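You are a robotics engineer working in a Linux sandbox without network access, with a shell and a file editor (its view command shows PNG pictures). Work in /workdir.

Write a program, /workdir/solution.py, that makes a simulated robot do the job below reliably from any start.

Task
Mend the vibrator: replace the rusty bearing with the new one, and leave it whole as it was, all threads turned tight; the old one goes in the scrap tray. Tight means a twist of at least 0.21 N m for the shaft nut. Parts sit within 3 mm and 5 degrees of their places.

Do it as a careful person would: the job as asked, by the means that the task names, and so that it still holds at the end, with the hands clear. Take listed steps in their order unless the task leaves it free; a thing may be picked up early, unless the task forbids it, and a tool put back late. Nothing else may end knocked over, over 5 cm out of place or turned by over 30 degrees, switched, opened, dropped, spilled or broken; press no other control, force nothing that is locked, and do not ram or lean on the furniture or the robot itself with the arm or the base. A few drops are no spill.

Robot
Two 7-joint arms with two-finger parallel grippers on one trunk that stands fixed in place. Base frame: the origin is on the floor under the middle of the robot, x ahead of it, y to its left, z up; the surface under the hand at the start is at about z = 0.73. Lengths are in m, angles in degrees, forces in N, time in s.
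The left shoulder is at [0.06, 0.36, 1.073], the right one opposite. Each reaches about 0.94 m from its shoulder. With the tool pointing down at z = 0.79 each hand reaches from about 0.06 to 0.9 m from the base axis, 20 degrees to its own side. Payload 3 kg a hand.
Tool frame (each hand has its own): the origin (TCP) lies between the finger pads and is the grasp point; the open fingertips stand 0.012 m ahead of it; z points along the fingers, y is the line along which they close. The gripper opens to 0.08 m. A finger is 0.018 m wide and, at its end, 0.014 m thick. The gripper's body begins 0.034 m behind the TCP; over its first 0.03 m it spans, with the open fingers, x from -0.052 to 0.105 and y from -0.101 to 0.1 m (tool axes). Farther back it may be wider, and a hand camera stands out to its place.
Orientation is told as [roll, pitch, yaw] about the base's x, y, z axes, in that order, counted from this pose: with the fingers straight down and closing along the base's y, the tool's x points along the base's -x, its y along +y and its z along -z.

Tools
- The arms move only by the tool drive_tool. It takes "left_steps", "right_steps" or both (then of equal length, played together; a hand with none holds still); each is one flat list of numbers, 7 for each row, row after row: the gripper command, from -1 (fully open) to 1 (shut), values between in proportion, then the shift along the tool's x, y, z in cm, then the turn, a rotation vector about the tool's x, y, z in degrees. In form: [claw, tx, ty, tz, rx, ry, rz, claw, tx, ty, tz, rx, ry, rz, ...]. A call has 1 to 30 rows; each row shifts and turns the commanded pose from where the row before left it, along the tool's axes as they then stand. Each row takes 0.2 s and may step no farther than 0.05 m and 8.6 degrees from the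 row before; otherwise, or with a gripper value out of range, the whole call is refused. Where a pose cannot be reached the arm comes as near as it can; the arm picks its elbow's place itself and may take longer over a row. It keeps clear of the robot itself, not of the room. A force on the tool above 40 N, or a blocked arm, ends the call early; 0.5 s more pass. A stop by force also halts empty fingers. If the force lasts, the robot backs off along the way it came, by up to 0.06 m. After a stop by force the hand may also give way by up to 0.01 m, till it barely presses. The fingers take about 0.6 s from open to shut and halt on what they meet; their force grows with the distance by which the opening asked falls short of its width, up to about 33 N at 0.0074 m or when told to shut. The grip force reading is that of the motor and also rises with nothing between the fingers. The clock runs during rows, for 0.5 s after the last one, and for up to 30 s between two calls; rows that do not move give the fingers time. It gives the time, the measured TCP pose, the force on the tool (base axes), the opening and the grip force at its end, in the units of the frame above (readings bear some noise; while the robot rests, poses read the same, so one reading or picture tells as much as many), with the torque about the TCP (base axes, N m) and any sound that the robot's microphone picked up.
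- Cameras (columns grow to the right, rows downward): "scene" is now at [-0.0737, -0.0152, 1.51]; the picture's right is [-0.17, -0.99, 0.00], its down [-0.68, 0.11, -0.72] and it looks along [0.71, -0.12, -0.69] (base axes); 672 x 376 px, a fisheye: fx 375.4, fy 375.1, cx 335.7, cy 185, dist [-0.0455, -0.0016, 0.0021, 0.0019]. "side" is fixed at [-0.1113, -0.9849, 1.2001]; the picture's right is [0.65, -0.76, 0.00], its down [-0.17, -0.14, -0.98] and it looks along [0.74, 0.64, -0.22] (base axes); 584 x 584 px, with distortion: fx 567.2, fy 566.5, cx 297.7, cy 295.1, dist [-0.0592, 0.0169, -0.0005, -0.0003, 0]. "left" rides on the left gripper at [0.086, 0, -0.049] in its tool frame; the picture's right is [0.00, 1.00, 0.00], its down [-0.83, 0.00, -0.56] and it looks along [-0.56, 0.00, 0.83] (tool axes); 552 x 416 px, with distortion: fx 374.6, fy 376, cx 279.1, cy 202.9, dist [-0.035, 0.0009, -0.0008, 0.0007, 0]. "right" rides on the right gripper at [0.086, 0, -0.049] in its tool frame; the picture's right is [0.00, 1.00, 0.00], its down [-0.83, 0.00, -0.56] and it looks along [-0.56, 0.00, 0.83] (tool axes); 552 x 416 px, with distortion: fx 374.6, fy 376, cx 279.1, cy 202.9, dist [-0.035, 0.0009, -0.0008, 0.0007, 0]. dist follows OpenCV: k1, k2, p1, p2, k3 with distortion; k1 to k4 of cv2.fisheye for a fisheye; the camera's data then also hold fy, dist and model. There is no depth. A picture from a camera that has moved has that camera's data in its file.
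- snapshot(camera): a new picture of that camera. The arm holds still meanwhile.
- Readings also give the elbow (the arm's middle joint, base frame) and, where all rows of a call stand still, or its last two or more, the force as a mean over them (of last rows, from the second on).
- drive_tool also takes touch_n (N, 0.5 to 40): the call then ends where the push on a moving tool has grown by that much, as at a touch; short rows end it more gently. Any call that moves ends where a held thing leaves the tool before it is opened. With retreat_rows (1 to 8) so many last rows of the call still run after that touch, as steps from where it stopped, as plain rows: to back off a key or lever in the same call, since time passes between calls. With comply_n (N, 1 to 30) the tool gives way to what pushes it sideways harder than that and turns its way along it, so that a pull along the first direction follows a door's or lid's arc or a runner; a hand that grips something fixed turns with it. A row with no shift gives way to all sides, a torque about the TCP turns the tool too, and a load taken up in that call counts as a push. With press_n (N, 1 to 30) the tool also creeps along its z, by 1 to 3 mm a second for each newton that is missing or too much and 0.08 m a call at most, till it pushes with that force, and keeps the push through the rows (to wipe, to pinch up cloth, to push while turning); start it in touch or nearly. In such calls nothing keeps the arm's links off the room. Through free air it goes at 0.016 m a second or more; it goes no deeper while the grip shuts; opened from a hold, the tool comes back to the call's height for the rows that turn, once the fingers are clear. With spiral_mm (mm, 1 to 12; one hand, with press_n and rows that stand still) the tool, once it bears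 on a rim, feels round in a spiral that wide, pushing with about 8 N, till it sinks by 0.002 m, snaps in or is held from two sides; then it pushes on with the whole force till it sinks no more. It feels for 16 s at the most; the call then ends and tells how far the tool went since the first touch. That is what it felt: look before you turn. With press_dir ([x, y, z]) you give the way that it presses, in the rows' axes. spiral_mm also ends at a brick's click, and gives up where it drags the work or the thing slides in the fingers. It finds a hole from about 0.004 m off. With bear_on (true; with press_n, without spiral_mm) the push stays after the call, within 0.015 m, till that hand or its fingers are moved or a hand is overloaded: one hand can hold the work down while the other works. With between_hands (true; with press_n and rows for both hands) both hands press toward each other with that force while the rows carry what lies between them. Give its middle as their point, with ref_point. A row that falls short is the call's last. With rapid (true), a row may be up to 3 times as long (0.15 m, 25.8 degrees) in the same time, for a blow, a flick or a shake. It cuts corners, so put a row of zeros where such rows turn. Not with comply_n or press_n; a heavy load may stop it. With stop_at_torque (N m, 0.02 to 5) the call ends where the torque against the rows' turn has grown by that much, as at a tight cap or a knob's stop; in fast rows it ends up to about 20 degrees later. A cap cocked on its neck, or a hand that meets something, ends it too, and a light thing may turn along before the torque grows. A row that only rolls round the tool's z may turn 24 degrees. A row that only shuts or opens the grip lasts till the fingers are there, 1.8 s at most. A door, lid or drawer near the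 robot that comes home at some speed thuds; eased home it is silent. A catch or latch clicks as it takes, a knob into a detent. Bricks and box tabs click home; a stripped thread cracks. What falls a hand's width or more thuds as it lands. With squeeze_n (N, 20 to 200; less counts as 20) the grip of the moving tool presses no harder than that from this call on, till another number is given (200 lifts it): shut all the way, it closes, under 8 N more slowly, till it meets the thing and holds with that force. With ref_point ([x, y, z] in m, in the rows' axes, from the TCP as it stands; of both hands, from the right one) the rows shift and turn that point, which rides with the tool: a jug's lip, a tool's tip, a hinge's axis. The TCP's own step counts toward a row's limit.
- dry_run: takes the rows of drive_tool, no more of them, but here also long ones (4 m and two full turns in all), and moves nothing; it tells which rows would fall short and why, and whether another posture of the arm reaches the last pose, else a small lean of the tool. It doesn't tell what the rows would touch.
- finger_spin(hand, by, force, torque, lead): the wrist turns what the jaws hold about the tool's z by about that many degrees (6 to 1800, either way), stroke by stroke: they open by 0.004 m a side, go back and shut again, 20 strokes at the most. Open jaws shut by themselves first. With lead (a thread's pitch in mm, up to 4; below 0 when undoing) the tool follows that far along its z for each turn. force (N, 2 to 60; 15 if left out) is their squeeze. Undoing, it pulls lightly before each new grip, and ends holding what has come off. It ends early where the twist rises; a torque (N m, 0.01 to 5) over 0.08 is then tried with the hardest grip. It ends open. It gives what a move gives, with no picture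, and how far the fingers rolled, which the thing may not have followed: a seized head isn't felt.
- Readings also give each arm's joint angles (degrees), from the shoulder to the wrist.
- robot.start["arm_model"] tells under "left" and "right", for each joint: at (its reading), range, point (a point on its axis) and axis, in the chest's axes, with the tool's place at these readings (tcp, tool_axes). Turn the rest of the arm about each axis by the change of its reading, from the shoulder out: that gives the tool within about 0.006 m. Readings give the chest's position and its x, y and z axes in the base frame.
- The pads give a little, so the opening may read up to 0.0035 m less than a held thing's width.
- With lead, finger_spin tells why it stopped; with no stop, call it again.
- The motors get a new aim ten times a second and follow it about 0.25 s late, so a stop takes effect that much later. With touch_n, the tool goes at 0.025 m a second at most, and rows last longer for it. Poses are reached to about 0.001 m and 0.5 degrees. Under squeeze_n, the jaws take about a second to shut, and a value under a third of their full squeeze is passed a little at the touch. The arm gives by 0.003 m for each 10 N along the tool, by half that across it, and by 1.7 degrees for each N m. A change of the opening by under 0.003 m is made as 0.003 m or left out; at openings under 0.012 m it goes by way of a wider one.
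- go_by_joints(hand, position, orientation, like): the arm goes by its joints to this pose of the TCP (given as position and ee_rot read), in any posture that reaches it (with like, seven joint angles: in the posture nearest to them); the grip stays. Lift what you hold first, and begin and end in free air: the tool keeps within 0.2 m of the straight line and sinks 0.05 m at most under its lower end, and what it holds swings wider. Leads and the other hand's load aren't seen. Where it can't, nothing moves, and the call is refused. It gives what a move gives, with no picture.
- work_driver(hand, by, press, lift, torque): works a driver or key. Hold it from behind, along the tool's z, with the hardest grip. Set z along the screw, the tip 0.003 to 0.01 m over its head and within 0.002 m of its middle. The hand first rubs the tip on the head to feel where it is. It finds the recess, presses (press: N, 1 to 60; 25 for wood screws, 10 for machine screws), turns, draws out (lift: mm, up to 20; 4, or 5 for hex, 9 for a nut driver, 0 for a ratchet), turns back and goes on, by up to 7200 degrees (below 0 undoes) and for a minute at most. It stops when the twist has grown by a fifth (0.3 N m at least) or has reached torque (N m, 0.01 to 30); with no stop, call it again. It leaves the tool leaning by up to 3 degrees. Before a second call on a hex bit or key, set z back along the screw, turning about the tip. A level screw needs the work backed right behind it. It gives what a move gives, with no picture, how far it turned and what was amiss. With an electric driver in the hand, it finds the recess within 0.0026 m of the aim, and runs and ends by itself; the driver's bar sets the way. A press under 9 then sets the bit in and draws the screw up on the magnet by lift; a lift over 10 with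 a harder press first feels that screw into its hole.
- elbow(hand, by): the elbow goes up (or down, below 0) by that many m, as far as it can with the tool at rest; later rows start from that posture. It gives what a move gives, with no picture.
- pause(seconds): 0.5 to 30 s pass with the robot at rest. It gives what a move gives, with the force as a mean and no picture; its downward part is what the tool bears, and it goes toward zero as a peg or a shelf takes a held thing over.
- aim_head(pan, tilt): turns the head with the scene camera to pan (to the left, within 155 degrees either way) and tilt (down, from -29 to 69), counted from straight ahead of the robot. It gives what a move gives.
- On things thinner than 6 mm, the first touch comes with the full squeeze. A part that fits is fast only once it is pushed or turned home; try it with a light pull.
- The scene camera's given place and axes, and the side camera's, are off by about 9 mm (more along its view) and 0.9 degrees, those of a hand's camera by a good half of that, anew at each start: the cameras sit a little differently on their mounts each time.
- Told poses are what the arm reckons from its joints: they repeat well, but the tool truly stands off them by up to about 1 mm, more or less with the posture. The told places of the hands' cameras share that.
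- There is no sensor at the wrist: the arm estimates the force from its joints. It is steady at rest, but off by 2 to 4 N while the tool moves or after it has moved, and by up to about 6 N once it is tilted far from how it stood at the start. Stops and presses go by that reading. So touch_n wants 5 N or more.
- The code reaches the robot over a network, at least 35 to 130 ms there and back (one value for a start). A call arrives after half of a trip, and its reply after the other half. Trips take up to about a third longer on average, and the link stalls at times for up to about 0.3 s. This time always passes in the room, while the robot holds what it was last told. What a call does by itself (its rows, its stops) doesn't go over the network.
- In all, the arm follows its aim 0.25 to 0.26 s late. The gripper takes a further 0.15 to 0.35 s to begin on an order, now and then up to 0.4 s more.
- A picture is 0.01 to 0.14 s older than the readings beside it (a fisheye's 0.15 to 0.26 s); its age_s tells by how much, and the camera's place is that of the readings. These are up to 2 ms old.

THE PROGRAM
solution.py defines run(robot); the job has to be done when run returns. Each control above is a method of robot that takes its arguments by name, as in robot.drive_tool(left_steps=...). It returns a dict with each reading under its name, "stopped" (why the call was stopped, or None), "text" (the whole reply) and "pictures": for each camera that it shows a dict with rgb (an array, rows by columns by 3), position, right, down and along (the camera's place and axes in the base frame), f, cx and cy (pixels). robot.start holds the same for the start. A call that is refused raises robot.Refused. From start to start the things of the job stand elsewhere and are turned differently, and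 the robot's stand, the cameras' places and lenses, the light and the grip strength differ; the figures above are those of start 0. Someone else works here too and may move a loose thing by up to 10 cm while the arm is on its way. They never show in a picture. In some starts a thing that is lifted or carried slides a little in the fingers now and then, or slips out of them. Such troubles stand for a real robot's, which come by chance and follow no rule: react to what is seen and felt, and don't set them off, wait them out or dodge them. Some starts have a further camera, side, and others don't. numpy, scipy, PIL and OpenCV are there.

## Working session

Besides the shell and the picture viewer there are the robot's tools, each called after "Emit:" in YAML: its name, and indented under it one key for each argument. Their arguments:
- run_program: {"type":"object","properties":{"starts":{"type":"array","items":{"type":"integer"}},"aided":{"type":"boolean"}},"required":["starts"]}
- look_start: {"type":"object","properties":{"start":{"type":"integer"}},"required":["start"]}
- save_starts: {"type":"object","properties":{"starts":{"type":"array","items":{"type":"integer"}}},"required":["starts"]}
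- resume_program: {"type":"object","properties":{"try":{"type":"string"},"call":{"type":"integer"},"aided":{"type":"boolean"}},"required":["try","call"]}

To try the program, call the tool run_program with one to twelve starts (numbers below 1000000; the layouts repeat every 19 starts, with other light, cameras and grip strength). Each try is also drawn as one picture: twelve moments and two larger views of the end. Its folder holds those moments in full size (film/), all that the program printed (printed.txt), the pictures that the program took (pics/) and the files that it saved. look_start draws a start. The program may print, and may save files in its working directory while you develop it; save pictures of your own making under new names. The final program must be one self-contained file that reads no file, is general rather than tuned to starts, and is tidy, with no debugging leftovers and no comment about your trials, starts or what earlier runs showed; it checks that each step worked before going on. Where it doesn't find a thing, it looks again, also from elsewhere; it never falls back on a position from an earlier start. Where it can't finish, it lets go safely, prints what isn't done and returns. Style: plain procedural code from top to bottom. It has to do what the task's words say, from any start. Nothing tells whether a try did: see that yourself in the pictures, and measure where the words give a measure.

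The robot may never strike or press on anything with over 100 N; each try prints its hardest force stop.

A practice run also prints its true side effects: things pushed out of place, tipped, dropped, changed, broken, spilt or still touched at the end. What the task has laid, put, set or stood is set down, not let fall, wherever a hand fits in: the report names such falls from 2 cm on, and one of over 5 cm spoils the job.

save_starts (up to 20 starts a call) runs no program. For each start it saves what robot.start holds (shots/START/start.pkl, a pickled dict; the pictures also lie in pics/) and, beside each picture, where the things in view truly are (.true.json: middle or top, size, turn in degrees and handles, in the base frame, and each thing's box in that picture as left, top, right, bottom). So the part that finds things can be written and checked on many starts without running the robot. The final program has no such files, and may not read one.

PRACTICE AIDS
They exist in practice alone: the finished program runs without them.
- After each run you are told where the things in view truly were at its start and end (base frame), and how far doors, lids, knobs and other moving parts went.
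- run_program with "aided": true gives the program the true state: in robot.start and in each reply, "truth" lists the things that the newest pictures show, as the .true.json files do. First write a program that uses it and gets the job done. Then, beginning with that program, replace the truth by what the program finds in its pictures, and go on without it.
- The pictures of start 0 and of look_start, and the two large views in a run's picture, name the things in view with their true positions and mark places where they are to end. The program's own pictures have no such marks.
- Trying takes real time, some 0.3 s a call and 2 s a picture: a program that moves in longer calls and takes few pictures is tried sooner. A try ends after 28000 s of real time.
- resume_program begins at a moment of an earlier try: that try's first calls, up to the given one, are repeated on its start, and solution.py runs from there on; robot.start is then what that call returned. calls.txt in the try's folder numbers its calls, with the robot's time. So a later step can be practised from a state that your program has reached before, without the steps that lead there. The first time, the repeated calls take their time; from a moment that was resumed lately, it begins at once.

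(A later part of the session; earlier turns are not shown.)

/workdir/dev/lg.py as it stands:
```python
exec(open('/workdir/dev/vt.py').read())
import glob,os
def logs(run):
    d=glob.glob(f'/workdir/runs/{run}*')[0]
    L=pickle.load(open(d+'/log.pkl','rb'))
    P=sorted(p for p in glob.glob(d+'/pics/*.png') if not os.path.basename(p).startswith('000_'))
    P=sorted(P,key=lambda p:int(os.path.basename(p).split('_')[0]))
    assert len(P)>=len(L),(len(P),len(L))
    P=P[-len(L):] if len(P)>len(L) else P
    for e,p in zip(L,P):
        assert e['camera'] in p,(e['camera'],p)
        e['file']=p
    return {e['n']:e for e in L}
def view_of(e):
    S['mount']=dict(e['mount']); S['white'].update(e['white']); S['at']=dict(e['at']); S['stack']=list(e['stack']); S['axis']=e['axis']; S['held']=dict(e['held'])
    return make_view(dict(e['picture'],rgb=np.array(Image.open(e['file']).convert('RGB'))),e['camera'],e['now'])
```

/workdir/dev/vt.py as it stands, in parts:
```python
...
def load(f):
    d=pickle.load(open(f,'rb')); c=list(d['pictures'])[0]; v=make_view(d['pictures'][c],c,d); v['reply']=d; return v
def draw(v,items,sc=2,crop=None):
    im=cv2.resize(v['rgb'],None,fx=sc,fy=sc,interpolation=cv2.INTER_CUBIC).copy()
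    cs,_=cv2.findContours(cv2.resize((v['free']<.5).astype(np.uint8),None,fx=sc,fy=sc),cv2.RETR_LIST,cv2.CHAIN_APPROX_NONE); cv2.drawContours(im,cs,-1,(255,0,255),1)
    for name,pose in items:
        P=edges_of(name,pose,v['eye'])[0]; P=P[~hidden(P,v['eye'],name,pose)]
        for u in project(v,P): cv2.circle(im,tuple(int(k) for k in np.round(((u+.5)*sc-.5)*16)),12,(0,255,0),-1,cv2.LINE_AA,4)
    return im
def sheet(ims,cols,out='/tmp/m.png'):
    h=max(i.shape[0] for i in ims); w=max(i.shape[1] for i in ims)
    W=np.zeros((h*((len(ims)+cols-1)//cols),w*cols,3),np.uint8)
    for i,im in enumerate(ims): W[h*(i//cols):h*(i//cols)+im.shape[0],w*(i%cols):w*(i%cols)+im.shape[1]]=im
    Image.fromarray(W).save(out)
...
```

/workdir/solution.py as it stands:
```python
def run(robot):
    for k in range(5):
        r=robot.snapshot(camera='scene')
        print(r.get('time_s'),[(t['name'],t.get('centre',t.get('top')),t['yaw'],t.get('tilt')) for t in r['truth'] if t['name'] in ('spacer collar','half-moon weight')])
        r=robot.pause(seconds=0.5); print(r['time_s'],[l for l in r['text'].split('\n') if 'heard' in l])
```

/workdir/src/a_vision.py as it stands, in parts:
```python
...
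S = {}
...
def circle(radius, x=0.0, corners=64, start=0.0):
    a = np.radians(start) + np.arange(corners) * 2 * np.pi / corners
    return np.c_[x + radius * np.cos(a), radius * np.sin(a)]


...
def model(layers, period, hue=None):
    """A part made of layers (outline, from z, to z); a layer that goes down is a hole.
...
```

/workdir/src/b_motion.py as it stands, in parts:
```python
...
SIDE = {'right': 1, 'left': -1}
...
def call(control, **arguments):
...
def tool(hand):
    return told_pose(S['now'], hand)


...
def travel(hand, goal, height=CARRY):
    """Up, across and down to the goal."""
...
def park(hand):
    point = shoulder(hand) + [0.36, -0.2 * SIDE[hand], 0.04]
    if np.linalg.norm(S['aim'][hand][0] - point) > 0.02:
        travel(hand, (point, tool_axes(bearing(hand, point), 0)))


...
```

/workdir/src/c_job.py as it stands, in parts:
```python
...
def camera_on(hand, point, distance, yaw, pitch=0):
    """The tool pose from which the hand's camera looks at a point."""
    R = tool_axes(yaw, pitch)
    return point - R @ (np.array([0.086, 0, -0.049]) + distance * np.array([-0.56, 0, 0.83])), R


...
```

View /workdir/runs/016_start17/film.png

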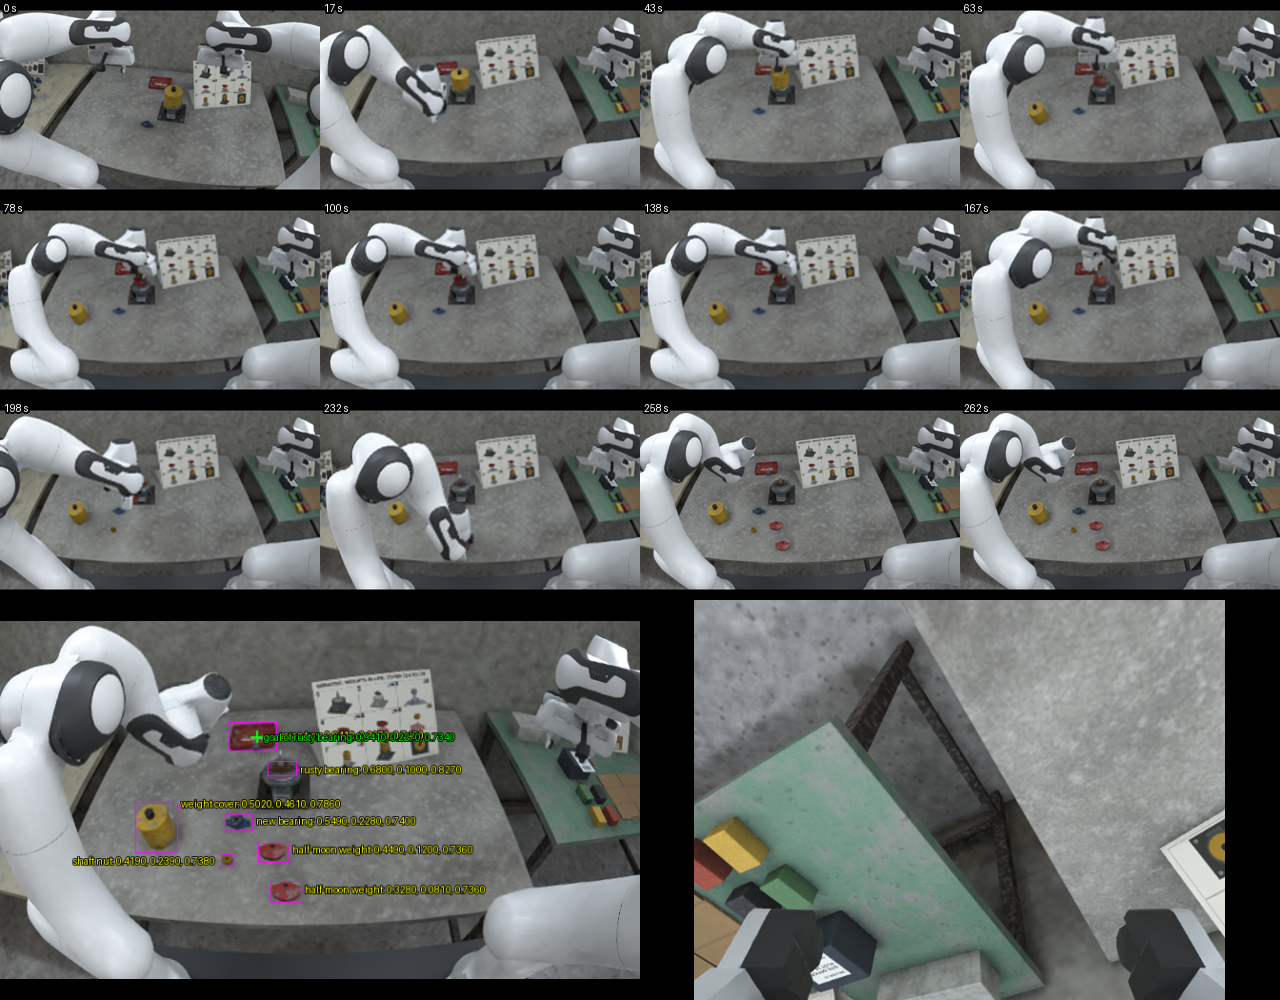

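View /workdir/runs/017_start6/film.png

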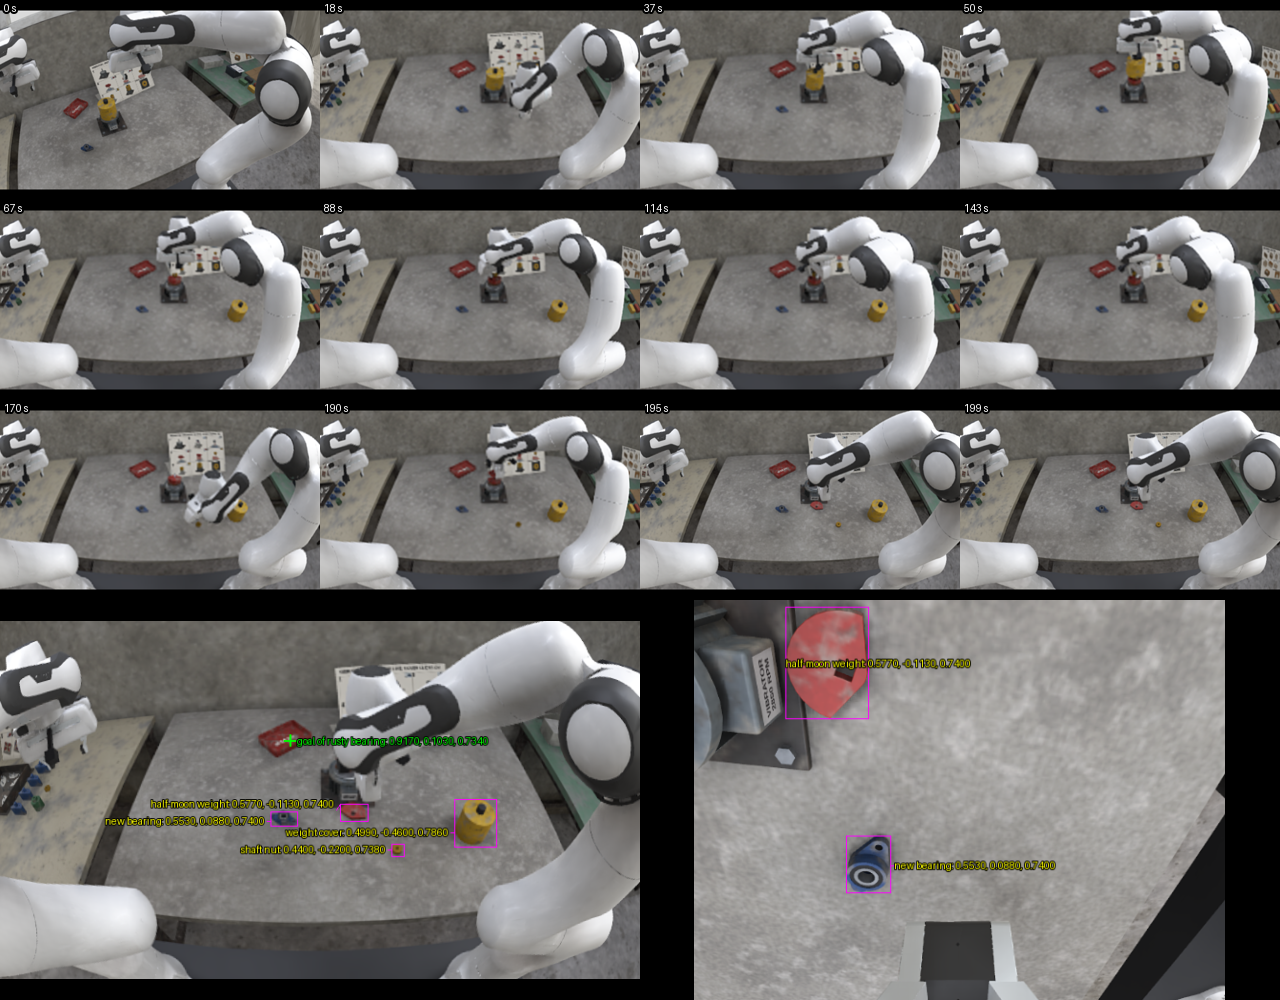

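```bash
cd /workdir/runs/015_start3; grep -n "" printed.txt | sed -n '215,520p' | grep -v "move<settle\|move<travel\|move<rise" | cut -d: -f2- | cut -c1-210
```

```text
        T rusty bearing [0.359, 0.08, 0.74] -90.0 0
      find old bearing [359.0, 79.8, 730.0] yaw 90.1 tilt 0.0 q 0.81 [0.26, 0.17, 0.17]
== scrap ['old bearing']
#177 [337] look<use<scrap<run PIC left
#178 [339] move<use<scrap<run l n=5  p [0.4664, 0.2065, 0.8198] e [0.6, -0.1, -0.4] F [-1.6, -0.3, 0.0] Mz 0.13 o 0.08 g 0.0 
#179 [339] look<use<scrap<run PIC left
#180 [342] move<use<scrap<run l n=14  p [0.4768, 0.2148, 0.8205] e [0.0, 0.5, -100.4] F [-0.9, 0.0, -0.7] Mz -0.04 o 0.08 g 0.2 
#181 [342] look<use<scrap<run PIC left
#182 [346] move<use<scrap<run l n=13  p [0.49, 0.2036, 0.8289] e [-0.4, 0.0, 169.5] F [0.2, -0.5, -1.2] Mz -0.02 o 0.08 g 0.2 
#183 [346] look<use<scrap<run PIC left
#184 [349] move<use<scrap<run l n=10  p [0.432, 0.1701, 0.8125] e [-0.2, 42.4, -140.5] F [0.8, 0.2, 1.6] Mz 0.1 o 0.08 g 0.0 
#185 [349] look<use<scrap<run PIC left
#186 [350] move<use<scrap<run l n=5  p [0.4188, 0.1589, 0.931] e [-0.3, 42.4, -140.5] F [-0.1, 0.1, 3.2] Mz 0.04 o 0.08 g 0.1 
#187 [350] look<use<scrap<run PIC left
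      mount left 0.15 [ 1.   8.2 -0.4] [ 0.59  0.18 -0.05]
#190 [356] look<spot_part<scrap<run PIC left
      find tray [725.6, 236.5, 730.0] yaw 128.7 tilt 0.0 q 0.69 [0.33, 0.32, 0.29]
== pick_up ['old bearing', 'left', np.float64(270.113903307141), 0]
#193 [361] look<pick_up<scrap<run PIC left
      find old bearing [358.8, 80.1, 730.0] yaw 90.1 tilt 0.0 q 0.74 [0.17, 0.17, 0.12]
#197 [367] move<feel<pick_up<scrap l n=9 {'touch_n': 8} p [0.3589, 0.0807, 0.7508] e [0.2, 0.3, -89.5] F [0.4, 0.5, 0.5] Mz 0.17 o 0.064 g 0.1 
#198 [369] jaws<close_on<pick_up<scrap l n=2  p [0.3589, 0.0807, 0.7508] e [0.2, 0.3, -89.5] F [-1.5, 2.4, 6.4] Mz 0.16 o 0.0398 g 45.0 
#202 [375] look<scrap<run<run PIC left
        T rusty bearing [0.725, 0.23, 0.914] -101.0 0
      find tray [724.6, 235.5, 730.0] yaw 128.4 tilt 0.0 q 0.67 [0.39, 0.34, 0.33]
#203 [377] move<scrap<run<run l n=5  p [0.7248, 0.2302, 0.7948] e [0.3, 0.6, -100.3] F [0.9, -0.6, -2.1] Mz 0.1 o 0.0398 g 45.4 
#204 [381] move<feel<lower_onto<scrap l n=19 {'touch_n': 7} p [0.7254, 0.23, 0.7548] e [0.2, 0.6, -100.4] F [0.4, -0.7, -1.5] Mz 0.01 o 0.0398 g 44.8 TOUCH row 16
#205 [382] jaws<let_go<lower_onto<scrap l n=2  p [0.7255, 0.2312, 0.7549] e [0.2, 0.6, -100.3] F [0.6, -0.5, 0.9] Mz -0.01 o 0.0636 g 0.1 
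#206 [384] move<lower_onto<scrap<run l n=3  p [0.7253, 0.2309, 0.8151] e [0.3, 0.6, -100.3] F [-0.3, 0.7, -0.6] Mz 0.13 o 0.0636 g 0.0 
#207 [384] look<scrap<run<run PIC left
        T rusty bearing [0.726, 0.23, 0.744] -101.0 0
      find old bearing [725.5, 230.1, 734.0] yaw 79.1 tilt 0.0 q 0.70 [0.18, 0.18, 0.13]
== put_on ['new bearing']
== restage ['new bearing']
== pick_up ['new bearing', 'right', np.float64(96.0), 0]
#212 [396] look<pick_up<restage<put_on PIC right
      find new bearing [567.0, 204.1, 730.0] yaw 9.4 tilt 0.0 q 0.75 [0.22, 0.21, 0.16]
#216 [402] move<feel<pick_up<restage r n=9 {'touch_n': 8} p [0.5673, 0.2039, 0.7507] e [-0.1, 0.2, 99.2] F [-0.2, 0.1, 1.9] Mz 0.0 o 0.0644 g 0.0 
#217 [404] jaws<close_on<pick_up<restage r n=2  p [0.5674, 0.2038, 0.7508] e [0.0, 0.2, 99.2] F [-0.3, -0.1, 2.1] Mz 0.03 o 0.0398 g 44.6 
== set_down ['new bearing']
#221 [413] move<feel<lower_onto<set_down r n=13 {'touch_n': 7} p [0.3411, 0.0602, 0.7508] e [0.1, 0.2, -180.0] F [0.0, 0.1, -1.5] Mz -0.04 o 0.0398 g 44.9 TOUCH row 10
#222 [415] jaws<let_go<lower_onto<set_down r n=2  p [0.3401, 0.0602, 0.751] e [0.1, 0.2, -180.0] F [0.9, 1.1, 1.1] Mz -0.03 o 0.0636 g 0.1 
#223 [416] move<lower_onto<set_down<restage r n=3  p [0.3405, 0.0603, 0.8108] e [0.1, 0.2, -180.0] F [1.0, 1.5, -1.5] Mz -0.1 o 0.0636 g 0.0 
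#224 [416] look<set_down<restage<put_on PIC right
        T new bearing [0.34, 0.06, 0.74] -90.0 0
      find new bearing [340.0, 60.3, 730.0] yaw 89.7 tilt 0.0 q 0.71 [0.2, 0.16, 0.15]
== pick_up ['new bearing', 'right', np.float64(124.51975152147646), 42]
#228 [422] look<pick_up<put_on<run PIC right
      find new bearing [340.0, 59.7, 730.0] yaw 90.0 tilt 0.0 q 0.76 [0.2, 0.18, 0.17]
#232 [428] move<feel<pick_up<put_on r n=9 {'touch_n': 8} p [0.3404, 0.06, 0.7536] e [0.4, 42.1, 124.9] F [1.0, 1.7, 2.2] Mz -0.22 o 0.0636 g 0.0 
#233 [430] jaws<close_on<pick_up<put_on r n=2  p [0.3403, 0.06, 0.7537] e [0.0, 42.3, 124.7] F [-0.7, 0.7, 2.2] Mz -0.19 o 0.0394 g 45.4 
#237 [436] look<check_hold<check_hold<put_on PIC right
        T new bearing [0.68, -0.049, 0.913] -90.0 1
      held new bearing [679.8, -49.1, 903.1] yaw 90.1 tilt 0.4 change [0.6, -0.1, -0.2] yaw 0.2 tilt 0.4
#240 [445] move<feel<put_on<run r n=30 {'touch_n': 7} p [0.6804, -0.0496, 0.8406] e [0.3, 42.7, 124.9] F [0.7, 1.3, 0.0] Mz -0.32 o 0.0394 g 45.0 TOUCH row 30
#241 [446] jaws<let_go<put_on<run r n=2  p [0.6804, -0.0496, 0.8406] e [0.3, 42.8, 124.9] F [0.7, 1.7, 0.3] Mz -0.32 o 0.0644 g 0.0 
#243 [448] look<put_on<run<run PIC right
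        T new bearing [0.68, -0.049, 0.827] -90.0 0
      find new bearing [680.2, -49.5, 817.0] yaw 89.8 tilt 0.0 q 0.83 []
== put_on ['spacer']
== pick_up ['spacer', 'right', 125, 42]
#247 [453] look<pick_up<put_on<run PIC right
      find spacer [479.9, 40.2, 730.0] yaw 0.0 tilt 0.0 q 0.71 [0.23, 0.22, 0.22]
#251 [459] move<feel<pick_up<put_on r n=9 {'touch_n': 8} p [0.4799, 0.0401, 0.7464] e [-0.1, 42.2, 124.9] F [-0.6, 1.3, 1.2] Mz -0.09 o 0.0515 g 0.1 
#252 [460] jaws<close_on<pick_up<put_on r n=2  p [0.48, 0.0401, 0.7465] e [-0.1, 42.2, 124.9] F [-0.6, 1.3, 1.2] Mz -0.09 o 0.0261 g 45.0 
#256 [466] look<check_hold<check_hold<put_on PIC right
        T spacer collar [0.679, -0.051, 0.91] -89.0 0
      held spacer [679.5, -50.5, 904.4] yaw -0.2 tilt 0.1 change [0.1, 0.1, -0.0] yaw -0.2 tilt 0.1
#260 [474] move<feel<put_on<run r n=23 {'touch_n': 7} p [0.681, -0.0498, 0.8534] e [-0.1, 42.2, 124.9] F [-1.5, -0.7, -1.5] Mz -0.08 o 0.0261 g 44.7 TOUCH row 23
#261 [476] jaws<let_go<put_on<run r n=2  p [0.681, -0.0498, 0.8534] e [-0.1, 42.2, 124.9] F [-1.5, -0.7, -1.4] Mz -0.08 o 0.0515 g 0.0 
#263 [477] look<put_on<run<run PIC right
        T spacer collar [0.681, -0.05, 0.843] -89.0 0
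      find spacer [680.7, -49.8, 837.0] yaw 0.0 tilt 0.0 q 0.90 [0.9, 0.38, 0.37]
== put_on ['lower weight']
== pick_up ['lower weight', 'right', np.float64(89.96512195663854), 0]
#267 [484] look<pick_up<put_on<run PIC right
      find lower weight [660.4, -261.1, 730.0] yaw -179.8 tilt 0.0 q 0.66 [0.27, 0.19, 0.18]
#269 [488] move<feel<pick_up<put_on r n=9 {'touch_n': 8} p [0.6491, -0.2616, 0.7425] e [-0.1, -0.2, 90.1] F [0.9, 1.3, 0.5] Mz -0.04 o 0.0764 g 0.0 
#270 [490] jaws<close_on<pick_up<put_on r n=2  p [0.649, -0.2616, 0.7425] e [-0.1, -0.2, 90.1] F [0.7, 1.4, 0.3] Mz -0.07 o 0.0523 g 44.7 
#274 [495] look<check_hold<check_hold<put_on PIC right
        T half-moon weight [0.669, -0.051, 0.909] -87.0 0
      held lower weight [680.3, -49.3, 902.5] yaw -176.6 tilt 0.2 change [0.0, -0.3, -0.5] yaw 0.4 tilt 0.3
#276 [501] move<feel<put_on<run r n=19 {'touch_n': 7} p [0.6689, -0.0507, 0.8617] e [-0.2, -0.4, 92.9] F [0.7, 2.2, -1.8] Mz 0.0 o 0.0523 g 44.7 TOUCH row 19
#277 [502] jaws<let_go<put_on<run r n=2  p [0.6689, -0.0507, 0.8617] e [-0.2, -0.4, 92.9] F [0.7, 1.9, 0.8] Mz 0.0 o 0.0764 g 0.1 
#279 [504] look<put_on<run<run PIC right
        T half-moon weight [0.669, -0.051, 0.855] -87.0 0
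      find lower weight [680.5, -50.4, 849.0] yaw -177.6 tilt 0.0 q 0.66 [0.17, 0.12]
== put_on ['upper weight']
== pick_up ['upper weight', 'right', np.float64(90.11051132106522), 0]
#283 [509] look<pick_up<put_on<run PIC right
      find upper weight [400.2, -60.5, 730.0] yaw -179.6 tilt 0.0 q 0.63 [0.26, 0.14, 0.12]
#287 [515] move<feel<pick_up<put_on r n=9 {'touch_n': 8} p [0.3888, -0.0602, 0.7428] e [0.2, 0.0, 90.7] F [0.3, 1.2, 1.3] Mz 0.0 o 0.0764 g 0.0 
#288 [517] jaws<close_on<pick_up<put_on r n=2  p [0.3889, -0.0603, 0.7429] e [0.2, 0.0, 90.7] F [0.9, 1.2, 1.0] Mz -0.03 o 0.0523 g 45.8 
#292 [523] look<check_hold<check_hold<put_on PIC right
        T half-moon weight [0.669, -0.049, 0.908] -87.0 0
      held upper weight [680.0, -47.6, 901.9] yaw -176.4 tilt 0.2 change [-0.1, -0.8, -0.4] yaw 0.3 tilt 0.3
#296 [530] move<feel<put_on<run r n=15 {'touch_n': 7} p [0.6686, -0.0501, 0.8739] e [0.1, 0.0, 93.6] F [1.1, -0.4, -1.2] Mz -0.01 o 0.0523 g 44.4 TOUCH row 15
#297 [531] jaws<let_go<put_on<run r n=2  p [0.6687, -0.0501, 0.874] e [0.1, 0.0, 93.6] F [1.2, 0.0, 1.1] Mz 0.0 o 0.0764 g 0.1 
#299 [532] look<put_on<run<run PIC right
        T half-moon weight [0.669, -0.051, 0.855] -87.0 1
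        T half-moon weight [0.668, -0.05, 0.867] -87.0 1
      find upper weight [680.1, -49.7, 861.0] yaw -175.6 tilt 0.0 q 0.63 []
== put_on ['nut']
== pick_up ['nut', 'right', 0, 0]
#303 [538] look<pick_up<put_on<run PIC right
      find nut [440.0, -180.1, 730.0] yaw 7.6 tilt 0.0 q 0.82 [0.2, 0.17, 0.16]
#307 [544] move<feel<pick_up<put_on r n=9 {'touch_n': 8} p [0.4398, -0.1805, 0.7461] e [-0.1, 0.3, 7.9] F [0.0, 0.3, 1.2] Mz -0.12 o 0.0523 g 0.0 
#308 [546] jaws<close_on<pick_up<put_on r n=2  p [0.4399, -0.1806, 0.7463] e [-0.2, 0.3, 7.9] F [0.0, -0.1, 1.7] Mz -0.12 o 0.0293 g 45.1 
#312 [551] look<check_hold<check_hold<put_on PIC right
        T shaft nut [0.678, -0.049, 0.912] 1.0 0
      held nut [678.2, -49.4, 903.3] yaw 1.0 tilt 0.1 change [-0.0, -0.5, -0.3] yaw 0.7 tilt 0.4
#316 [556] move<feel<put_on<run r n=9 {'touch_n': 7} p [0.6794, -0.0496, 0.8968] e [-0.3, 0.5, 0.5] F [1.8, -0.6, 1.3] Mz -0.12 o 0.0293 g 45.2 TOUCH row 8 
#317 [558] jaws<let_go<put_on<run r n=2  p [0.6783, -0.0495, 0.8969] e [-0.3, 1.0, 0.6] F [2.4, 0.4, 1.1] Mz -0.16 o 0.0523 g 0.1 
#318 [559] jaws<tighten<put_on<run r n=2  p [0.6784, -0.0495, 0.897] e [-0.3, 1.0, 0.6] F [2.3, 0.3, 1.1] Mz -0.16 o 0.0402 g 0.1 
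#319 [560] move<tighten<put_on<run r n=2  p [0.6784, -0.0497, 0.8958] e [-0.3, 1.0, 0.6] F [1.7, -0.1, 1.1] Mz -0.14 o 0.0402 g 0.1 
#320 [564] nut_stroke<tighten<put_on<run r n=13  p [0.6792, -0.0502, 0.8962] e [0.2, -0.8, -149.8] F [3.3, -0.6, 0.6] Mz -0.08 o 0.0281 g 45.4 
#321 [568] nut_stroke<tighten<put_on<run r n=14  p [0.6807, -0.0506, 0.8951] e [-0.3, 0.3, -59.9] F [7.6, 2.0, 2.5] Mz -0.3 o 0.0273 g 45.1 
#322 [569] jaws<tighten<put_on<run r n=2  p [0.6787, -0.0494, 0.8964] e [-0.8, 0.1, -59.6] F [0.1, 1.2, -0.5] Mz -0.16 o 0.0402 g 0.2 
#323 [570] move<tighten<put_on<run r n=2  p [0.6785, -0.0493, 0.8953] e [-0.8, 0.1, -59.6] F [-0.7, 3.0, -0.7] Mz -0.14 o 0.0402 g 0.1 
#324 [575] nut_stroke<tighten<put_on<run r n=16  p [0.6793, -0.0504, 0.8951] e [0.1, -0.8, -149.5] F [1.1, -1.6, 1.9] Mz -0.21 o 0.0273 g 44.9 
#325 [578] nut_stroke<tighten<put_on<run r n=14  p [0.6805, -0.0505, 0.8943] e [-0.3, 0.3, -59.8] F [5.0, -0.7, 0.0] Mz -0.12 o 0.0273 g 45.0 
#326 [580] jaws<tighten<put_on<run r n=2  p [0.6805, -0.0505, 0.8943] e [-0.3, 0.3, -59.9] F [-0.3, 1.1, 0.3] Mz -0.09 o 0.0402 g 0.1 
#327 [581] move<tighten<put_on<run r n=2  p [0.6787, -0.0494, 0.8943] e [-1.0, 0.1, -59.9] F [0.5, 0.7, -0.6] Mz -0.14 o 0.0402 g 0.0 
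#328 [586] nut_stroke<tighten<put_on<run r n=15  p [0.6794, -0.0501, 0.8946] e [0.2, -0.7, -149.6] F [0.5, -1.1, 0.4] Mz -0.23 o 0.0273 g 44.8 
#329 [589] nut_stroke<tighten<put_on<run r n=14  p [0.6804, -0.0504, 0.8935] e [-0.3, 0.3, -60.2] F [4.2, -0.9, 1.4] Mz -0.11 o 0.0273 g 44.8 
#330 [591] jaws<tighten<put_on<run r n=2  p [0.6804, -0.0505, 0.8935] e [-0.2, 0.3, -60.4] F [-0.6, 0.8, 0.3] Mz -0.15 o 0.0402 g 0.1 
#331 [592] move<tighten<put_on<run r n=2  p [0.6785, -0.0493, 0.8937] e [-0.9, 0.1, -59.9] F [1.6, 0.4, -0.7] Mz -0.17 o 0.0402 g 0.1 
#332 [597] nut_stroke<tighten<put_on<run r n=16  p [0.6791, -0.0502, 0.8936] e [0.0, -0.7, -149.5] F [3.1, -0.9, -1.1] Mz -0.05 o 0.0273 g 45.4 
#333 [600] nut_stroke<tighten<put_on<run r n=14  p [0.6806, -0.0508, 0.8928] e [-0.3, 0.3, -60.1] F [4.3, -0.5, 0.4] Mz -0.12 o 0.0273 g 44.8 
#334 [602] jaws<tighten<put_on<run r n=2  p [0.6806, -0.0508, 0.8928] e [-0.3, 0.3, -60.3] F [1.8, 2.0, 0.2] Mz -0.11 o 0.0402 g 0.0 
#335 [603] move<tighten<put_on<run r n=2  p [0.6788, -0.0496, 0.893] e [-1.0, 0.1, -59.8] F [0.2, 1.0, -0.1] Mz -0.03 o 0.0402 g 0.0 
#336 [608] nut_stroke<tighten<put_on<run r n=16  p [0.6792, -0.0503, 0.8923] e [0.2, -0.7, -149.9] F [2.6, -0.1, -0.1] Mz -0.17 o 0.0273 g 45.1 
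#337 [611] nut_stroke<tighten<put_on<run r n=14  p [0.6806, -0.0508, 0.8912] e [-0.4, 0.3, -60.1] F [2.1, -2.2, 0.3] Mz -0.22 o 0.0273 g 44.6 
#338 [613] jaws<tighten<put_on<run r n=2  p [0.6806, -0.0508, 0.8912] e [-0.3, 0.3, -60.3] F [-0.4, 1.4, -0.7] Mz -0.19 o 0.0402 g 0.2 
#339 [614] move<tighten<put_on<run r n=2  p [0.6786, -0.0495, 0.8915] e [-1.0, 0.1, -59.8] F [1.0, 1.9, -0.7] Mz -0.23 o 0.0402 g 0.1 
#340 [618] nut_stroke<tighten<put_on<run r n=15  p [0.6793, -0.0502, 0.8921] e [-0.1, -0.6, -149.7] F [0.9, -0.1, -0.4] Mz -0.09 o 0.0273 g 44.9 
#341 [621] nut_stroke<tighten<put_on<run r n=14  p [0.6805, -0.0505, 0.8914] e [-0.2, 0.3, -60.2] F [4.7, 0.3, 0.5] Mz -0.11 o 0.0273 g 45.1 
#342 [623] jaws<tighten<put_on<run r n=2  p [0.6804, -0.0505, 0.8914] e [-0.2, 0.3, -60.2] F [-0.9, 1.6, 0.8] Mz -0.02 o 0.0402 g 0.0 
#343 [624] move<tighten<put_on<run r n=2  p [0.6786, -0.0494, 0.8913] e [-0.9, 0.1, -59.7] F [2.1, 1.2, -0.2] Mz -0.14 o 0.0402 g 0.1 
#344 [629] nut_stroke<tighten<put_on<run r n=15  p [0.6791, -0.0504, 0.891] e [0.1, -0.8, -149.5] F [2.0, -0.4, 0.6] Mz -0.02 o 0.0273 g 45.4 
#345 [630] nut_stroke<tighten<put_on<run r n=3  p [0.679, -0.0503, 0.8909] e [0.1, -0.8, -155.4] F [0.0, -0.1, 0.2] Mz -0.05 o 0.0273 g 45.1 
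#346 [636] tighten<put_on<run<run r n=30 {'stop_at_torque': 0.2} p [0.6812, -0.0503, 0.8902] e [0.0, 0.5, -30.1] F [10.1, -0.4, -1.8] Mz -0.16 o 0.0273 g 44.7 
#347 [638] tighten<put_on<run<run r n=2 {'stop_at_torque': 0.2} p [0.6812, -0.0503, 0.8902] e [0.0, 0.5, -30.1] F [10.4, -0.4, -1.9] Mz -0.15 o 0.0273 g 45.0 
#348 [639] tighten<put_on<run<run r n=3  p [0.6812, -0.0504, 0.8901] e [0.0, 0.5, -31.8] F [9.8, 1.0, -1.0] Mz -0.11 o 0.0273 g 44.5 
TW 6 -31.99703641123193 -0.05 -0.11
#349 [640] jaws<tighten<put_on<run r n=2  p [0.6812, -0.0504, 0.8902] e [0.0, 0.5, -32.0] F [1.3, 1.0, -0.5] Mz -0.11 o 0.0402 g 0.1 
#350 [642] move<tighten<put_on<run r n=2  p [0.6783, -0.0492, 0.8897] e [-0.7, 0.7, -31.5] F [2.3, 1.3, 1.0] Mz -0.07 o 0.0402 g 0.0 
#351 [646] nut_stroke<tighten<put_on<run r n=14  p [0.6794, -0.05, 0.8899] e [-0.3, -0.9, -149.7] F [2.7, -1.5, -1.7] Mz -0.16 o 0.0293 g 44.7 
#352 [647] nut_stroke<tighten<put_on<run r n=3  p [0.6793, -0.05, 0.8899] e [-0.3, -0.9, -155.6] F [1.1, -3.0, 0.0] Mz -0.1 o 0.0293 g 45.4 
#353 [656] tighten<put_on<run<run r n=30 {'stop_at_torque': 0.2} p [0.6809, -0.0501, 0.8892] e [-0.1, 0.6, -29.6] F [5.5, -0.5, 0.6] Mz -0.04 o 0.0293 g 44.9 
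#354 [657] tighten<put_on<run<run r n=2 {'stop_at_torque': 0.2} p [0.6809, -0.0501, 0.8892] e [-0.1, 0.6, -29.7] F [5.4, -0.4, 0.7] Mz -0.06 o 0.0293 g 44.7 
#355 [658] tighten<put_on<run<run r n=3  p [0.6809, -0.0501, 0.8892] e [-0.2, 0.7, -31.5] F [5.6, -0.8, 0.7] Mz -0.03 o 0.0293 g 45.7 
TW 7 -31.99703656398674 -0.1 -0.03
#356 [660] jaws<tighten<put_on<run r n=2  p [0.6808, -0.0501, 0.8892] e [-0.1, 0.7, -31.5] F [-0.2, 0.8, 0.7] Mz -0.05 o 0.0402 g 0.1 
#357 [661] move<tighten<put_on<run r n=2  p [0.6809, -0.0502, 0.8892] e [-0.1, 0.7, -31.5] F [-0.3, 0.8, 0.8] Mz -0.04 o 0.0402 g 0.0 
#358 [665] nut_stroke<tighten<put_on<run r n=14  p [0.6792, -0.0504, 0.89] e [-0.1, -0.8, -149.8] F [0.1, -1.1, 1.8] Mz -0.08 o 0.0285 g 45.3 
#359 [666] nut_stroke<tighten<put_on<run r n=3  p [0.6791, -0.0503, 0.89] e [-0.2, -0.8, -155.6] F [3.2, -1.2, 1.4] Mz -0.16 o 0.0285 g 44.7 
#360 [668] tighten<put_on<run<run r n=30 {'stop_at_torque': 0.2} p [0.6791, -0.0496, 0.8899] e [-0.1, -0.8, 177.3] F [0.3, 3.6, 0.7] Mz -0.11 o 0.0285 g 45.4 stopped in row 5 (right hand): the torque grew by th
#361 [670] tighten<put_on<run<run r n=3  p [0.6791, -0.0496, 0.8898] e [-0.1, -0.8, 175.7] F [-0.5, 1.9, 1.4] Mz -0.05 o 0.0285 g 45.0 
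TW 8 175.29879723224087 -0.16 -0.05
#362 [671] tighten<put_on<run<run r n=28 {'stop_at_torque': 0.2} p [0.6796, -0.0494, 0.8897] e [-0.1, -0.6, 146.0] F [1.6, 1.8, 0.3] Mz 0.09 o 0.0285 g 45.0 stopped in row 5 (right hand): the torque grew by the
#363 [672] tighten<put_on<run<run r n=3  p [0.6796, -0.0493, 0.8897] e [-0.1, -0.6, 144.3] F [2.0, 0.8, 0.2] Mz 0.2 o 0.0285 g 44.9 
TW 8 143.99906062517533 -0.16 0.2
#364 [674] tighten<put_on<run<run r n=3  p [0.6796, -0.0495, 0.8897] e [-0.1, -0.7, 141.5] F [0.8, -1.1, 1.0] Mz 0.07 o 0.0285 g 44.7 
TW+ 140.9992259629463 0.07
#365 [675] tighten<put_on<run<run r n=3  p [0.6796, -0.0495, 0.8897] e [0.0, -0.7, 138.3] F [2.3, 0.5, 0.6] Mz 0.2 o 0.0285 g 44.6 
TW+ 137.99939404428926 0.2
#366 [676] tighten<put_on<run<run r n=3  p [0.6796, -0.0495, 0.8897] e [0.0, -0.7, 135.4] F [-1.7, 2.1, 0.6] Mz 0.21 o 0.0285 g 45.2 
TW+ 134.99956302782223 0.21
TIGHT 0.37
#367 [678] jaws<put_on<run<run r n=2  p [0.6796, -0.0495, 0.8897] e [0.0, -0.7, 134.9] F [-0.7, 2.7, 0.9] Mz 0.0 o 0.0523 g 0.0 
#369 [679] look<put_on<run<run PIC right
        T half-moon weight [0.669, -0.05, 0.855] -89.0 0
        T half-moon weight [0.669, -0.05, 0.867] -88.0 0
        T shaft nut [0.68, -0.05, 0.881] -14.0 0
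      find nut [680.9, -50.4, 873.0] yaw 16.5 tilt 0.0 q 0.76 [0.31, 0.26, 0.19]
      find upper weight [681.3, -49.9, 861.0] yaw -179.9 tilt 0.0 q 0.59 []
WEIGHT -1.585660727777082
== put_on ['cover']
== pick_up ['cover', 'right', 0, 0]
#373 [686] look<pick_up<put_on<run PIC right
      find cover [500.1, -399.8, 730.0] yaw 0.0 tilt 0.0 q 0.68 [0.17, 0.14, 0.1]
#375 [689] move<feel<pick_up<put_on r n=9 {'touch_n': 8} p [0.5, -0.3995, 0.837] e [0.3, 0.0, 0.0] F [0.2, -0.8, 1.9] Mz 0.0 o 0.0491 g 0.0 
#376 [691] jaws<close_on<pick_up<put_on r n=2  p [0.4998, -0.3994, 0.837] e [0.2, 0.0, 0.0] F [-0.2, -0.7, 2.2] Mz 0.0 o 0.025 g 45.0 
#380 [696] look<check_hold<check_hold<put_on PIC right
        T weight cover [0.68, -0.049, 0.961] -90.0 0
      held cover [679.8, -48.4, 903.7] yaw 0.9 tilt 0.1 change [-0.1, 0.4, -0.6] yaw 0.8 tilt 0.1
#383 [705] move<feel<put_on<run r n=30 {'touch_n': 7} p [0.6803, -0.0493, 0.9182] e [0.2, 0.0, 0.1] F [-1.0, -0.8, 0.7] Mz -0.09 o 0.025 g 45.1 
#384 [706] move<feel<put_on<run r n=2 {'touch_n': 7} p [0.6803, -0.0494, 0.9183] e [0.3, 0.1, 0.1] F [0.5, -0.6, -1.4] Mz -0.06 o 0.025 g 45.5 TOUCH row 2 
#385 [709] move<feel<put_on<run r n=11 {'touch_n': 36} p [0.68, -0.0499, 0.917] e [0.2, -0.2, 0.0] F [-7.3, -5.9, 24.6] Mz -0.23 o 0.025 g 44.7  heard: snap
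COVER ['snap'] -0.0005537341575956312
#386 [711] jaws<let_go<put_on<run r n=2  p [0.68, -0.05, 0.9171] e [0.2, -0.2, 0.0] F [1.6, 2.1, -0.3] Mz -0.24 o 0.0499 g 0.1 
#388 [713] look<put_on<run<run PIC right
      find cover [679.7, -49.7, 810.0] yaw 0.0 tilt 0.0 q 0.71 []
END 717.8 calls 390 pics 51 cpu 9
```

```bash
cd /workdir; cat src/a_vision.py src/b_motion.py src/c_job.py > solution.py; cat >> solution.py <<'E'
import pickle
def run(robot):
    S.update(pickle.load(open('/workdir/runs/015_start17/state.pkl','rb'))); S['robot']=robot; S['now']=dict(robot.start)
    S['aim']={h:tool(h) for h in SIDE}; S['held']={}
    S['claw']['left']=-1
    for p,y in (((0.9,0.3,.73),170),((0.95,0.15,.73),150),((0.9,0.45,.73),180)):
        p=np.array(p)
        try: travel('left',camera_on('left',p,0.45,-y))
        except Exception as e: print(e)
        r=call('snapshot',camera='left'); print([(t['name'],t.get('centre',t.get('top')),t['yaw'],t.get('tilt')) for t in r['truth']])
    park('left')
    r=call('snapshot',camera='scene'); print([(t['name'],t.get('centre',t.get('top')),t['yaw'],t.get('tilt')) for t in r['truth']])
E
```

```text
(no output)
```

Emit:
resume_program:
  try: "015_start17"
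  call: 142
  aided: true

```text
start 17: the program ran to its end; ended at 268 s after 8 calls; force stops 0; side effects: none; picture: runs/018_start17/film.png
truly, at the start (base frame, m): new bearing middle [0.549, 0.228, 0.74], turned 84.0 degrees; weight cover middle [0.68, 0.1, 0.867], turned -90.0 degrees; scrap tray top [0.94, 0.226, 0.734], turned -87.0 degrees; leaflet middle [0.879, -0.207, 0.863], turned -74.0 degrees
truly, at the end (base frame, m): new bearing middle [0.549, 0.228, 0.74], turned 84.0 degrees; spacer collar middle [0.664, 0.336, 0.736], turned 180.0 degrees; half-moon weight middle [0.328, 0.081, 0.736], turned -90.0 degrees; half-moon weight middle [0.449, 0.12, 0.736], turned -90.0 degrees; shaft nut middle [0.419, 0.239, 0.738], turned 173.0 degrees; weight cover middle [0.502, 0.461, 0.786], turned -90.0 degrees; rusty bearing middle [0.68, 0.1, 0.827], turned -90.0 degrees; scrap tray top [0.94, 0.226, 0.734], turned -87.0 degrees
the left arm fell short
[('new bearing', [0.549, 0.228, 0.74], 84.0, 0), ('spacer collar', [0.664, 0.336, 0.736], 180.0, 0), ('half-moon weight', [0.328, 0.081, 0.736], -90.0, 0), ('half-moon weight', [0.449, 0.12, 0.736], -90.0, 0), ('shaft nut', [0.419, 0.239, 0.738], 173.0, 0), ('weight cover', [0.502, 0.461, 0.786], -90.0, 0), ('rusty bearing', [0.68, 0.1, 0.827], -90.0, 0), ('scrap tray', [0.94, 0.226, 0.734], -87.0, None), ('scrap tray', [0.94, 0.226, 0.745], -87.0, 0)]
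the left arm fell short
[('new bearing', [0.549, 0.228, 0.74], 84.0, 0), ('spacer collar', [0.664, 0.336, 0.736], 180.0, 0), ('half-moon weight', [0.328, 0.081, 0.736], -90.0, 0), ('half-moon weight', [0.449, 0.12, 0.736], -90.0, 0), ('shaft nut', [0.419, 0.239, 0.738], 173.0, 0), ('weight cover', [0.502, 0.461, 0.786], -90.0, 0), ('rusty bearing', [0.68, 0.1, 0.827], -90.0, 0), ('scrap tray', [0.94, 0.226, 0.734], -87.0, None), ('scrap tray', [0.94, 0.226, 0.745], -87.0, 0)]
the left arm fell short
[('new bearing', [0.549, 0.228, 0.74], 84.0, 0), ('spacer collar', [0.664, 0.336, 0.736], 180.0, 0), ('half-moon weight', [0.328, 0.081, 0.736], -90.0, 0), ('half-moon weight', [0.449, 0.12, 0.736], -90.0, 0), ('shaft nut', [0.419, 0.239, 0.738], 173.0, 0), ('weight cover', [0.502, 0.461, 0.786], -90.0, 0), ('rusty bearing', [0.68, 0.1, 0.827], -90.0, 0), ('scrap tray', [0.94, 0.226, 0.734], -87.0, None), ('scrap tray', [0.94, 0.226, 0.745], -87.0, 0)]
[('new bearing', [0.549, 0.228, 0.74], 84.0, 0), ('spacer collar', [0.664, 0.336, 0.736], 180.0, 0), ('half-moon weight', [0.328, 0.081, 0.736], -90.0, 0), ('half-moon weight', [0.449, 0.12, 0.736], -90.0, 0), ('shaft nut', [0.419, 0.239, 0.738], 173.0, 0), ('weight cover', [0.502, 0.461, 0.786], -90.0, 0), ('rusty bearing', [0.68, 0.1, 0.827], -90.0, 0), ('scrap tray', [0.94, 0.226, 0.734], -87.0, None)]
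```

```bash
cd /workdir; cat > /tmp/a.py <<'E'
exec(open('/workdir/dev/lg.py').read())
L=logs('015_start3')
ax=np.array([.68,-.05,.73])
PARTS['motor']=model([(box(.16,.16),0,.01),(circle(.056),.01,.072),(box(.03,.056)+[-.06,0],.02,.06),(circle(.06),.072,.08),(circle(.046),.08,.087)],0)
ims=[]
ns=[n for n in L if L[n]['camera']=='right']
print([(n,L[n]['who'][1:3]) for n in ns])
for n in (ns[6],ns[9],243,ns[5]):
    v=view_of(L[n]); ims.append(draw(v,[('motor',(ax,np.eye(3)))],sc=1.4))
sheet(ims,2)
E
python /tmp/a.py
```

```text
[(8, ['use', 'survey']), (10, ['use', 'survey']), (12, ['use', 'survey']), (14, ['use', 'survey']), (16, ['use', 'survey']), (18, ['use', 'survey']), (21, ['spot_part', 'survey']), (27, ['take_off', 'run']), (38, ['set_down', 'take_off']), (42, ['take_off', 'run']), (49, ['take_off', 'run']), (101, ['set_down', 'take_off']), (107, ['take_off', 'run']), (119, ['set_down', 'take_off']), (126, ['take_off', 'run']), (136, ['set_down', 'take_off']), (142, ['take_off', 'run']), (152, ['set_down', 'take_off']), (160, ['take_off', 'run']), (172, ['set_down', 'take_off']), (212, ['pick_up', 'restage']), (224, ['set_down', 'restage']), (228, ['pick_up', 'put_on']), (237, ['check_hold', 'check_hold']), (243, ['put_on', 'run']), (247, ['pick_up', 'put_on']), (256, ['check_hold', 'check_hold']), (263, ['put_on', 'run']), (267, ['pick_up', 'put_on']), (274, ['check_hold', 'check_hold']), (279, ['put_on', 'run']), (283, ['pick_up', 'put_on']), (292, ['check_hold', 'check_hold']), (299, ['put_on', 'run']), (303, ['pick_up', 'put_on']), (312, ['check_hold', 'check_hold']), (369, ['put_on', 'run']), (373, ['pick_up', 'put_on']), (380, ['check_hold', 'check_hold']), (388, ['put_on', 'run'])]
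```

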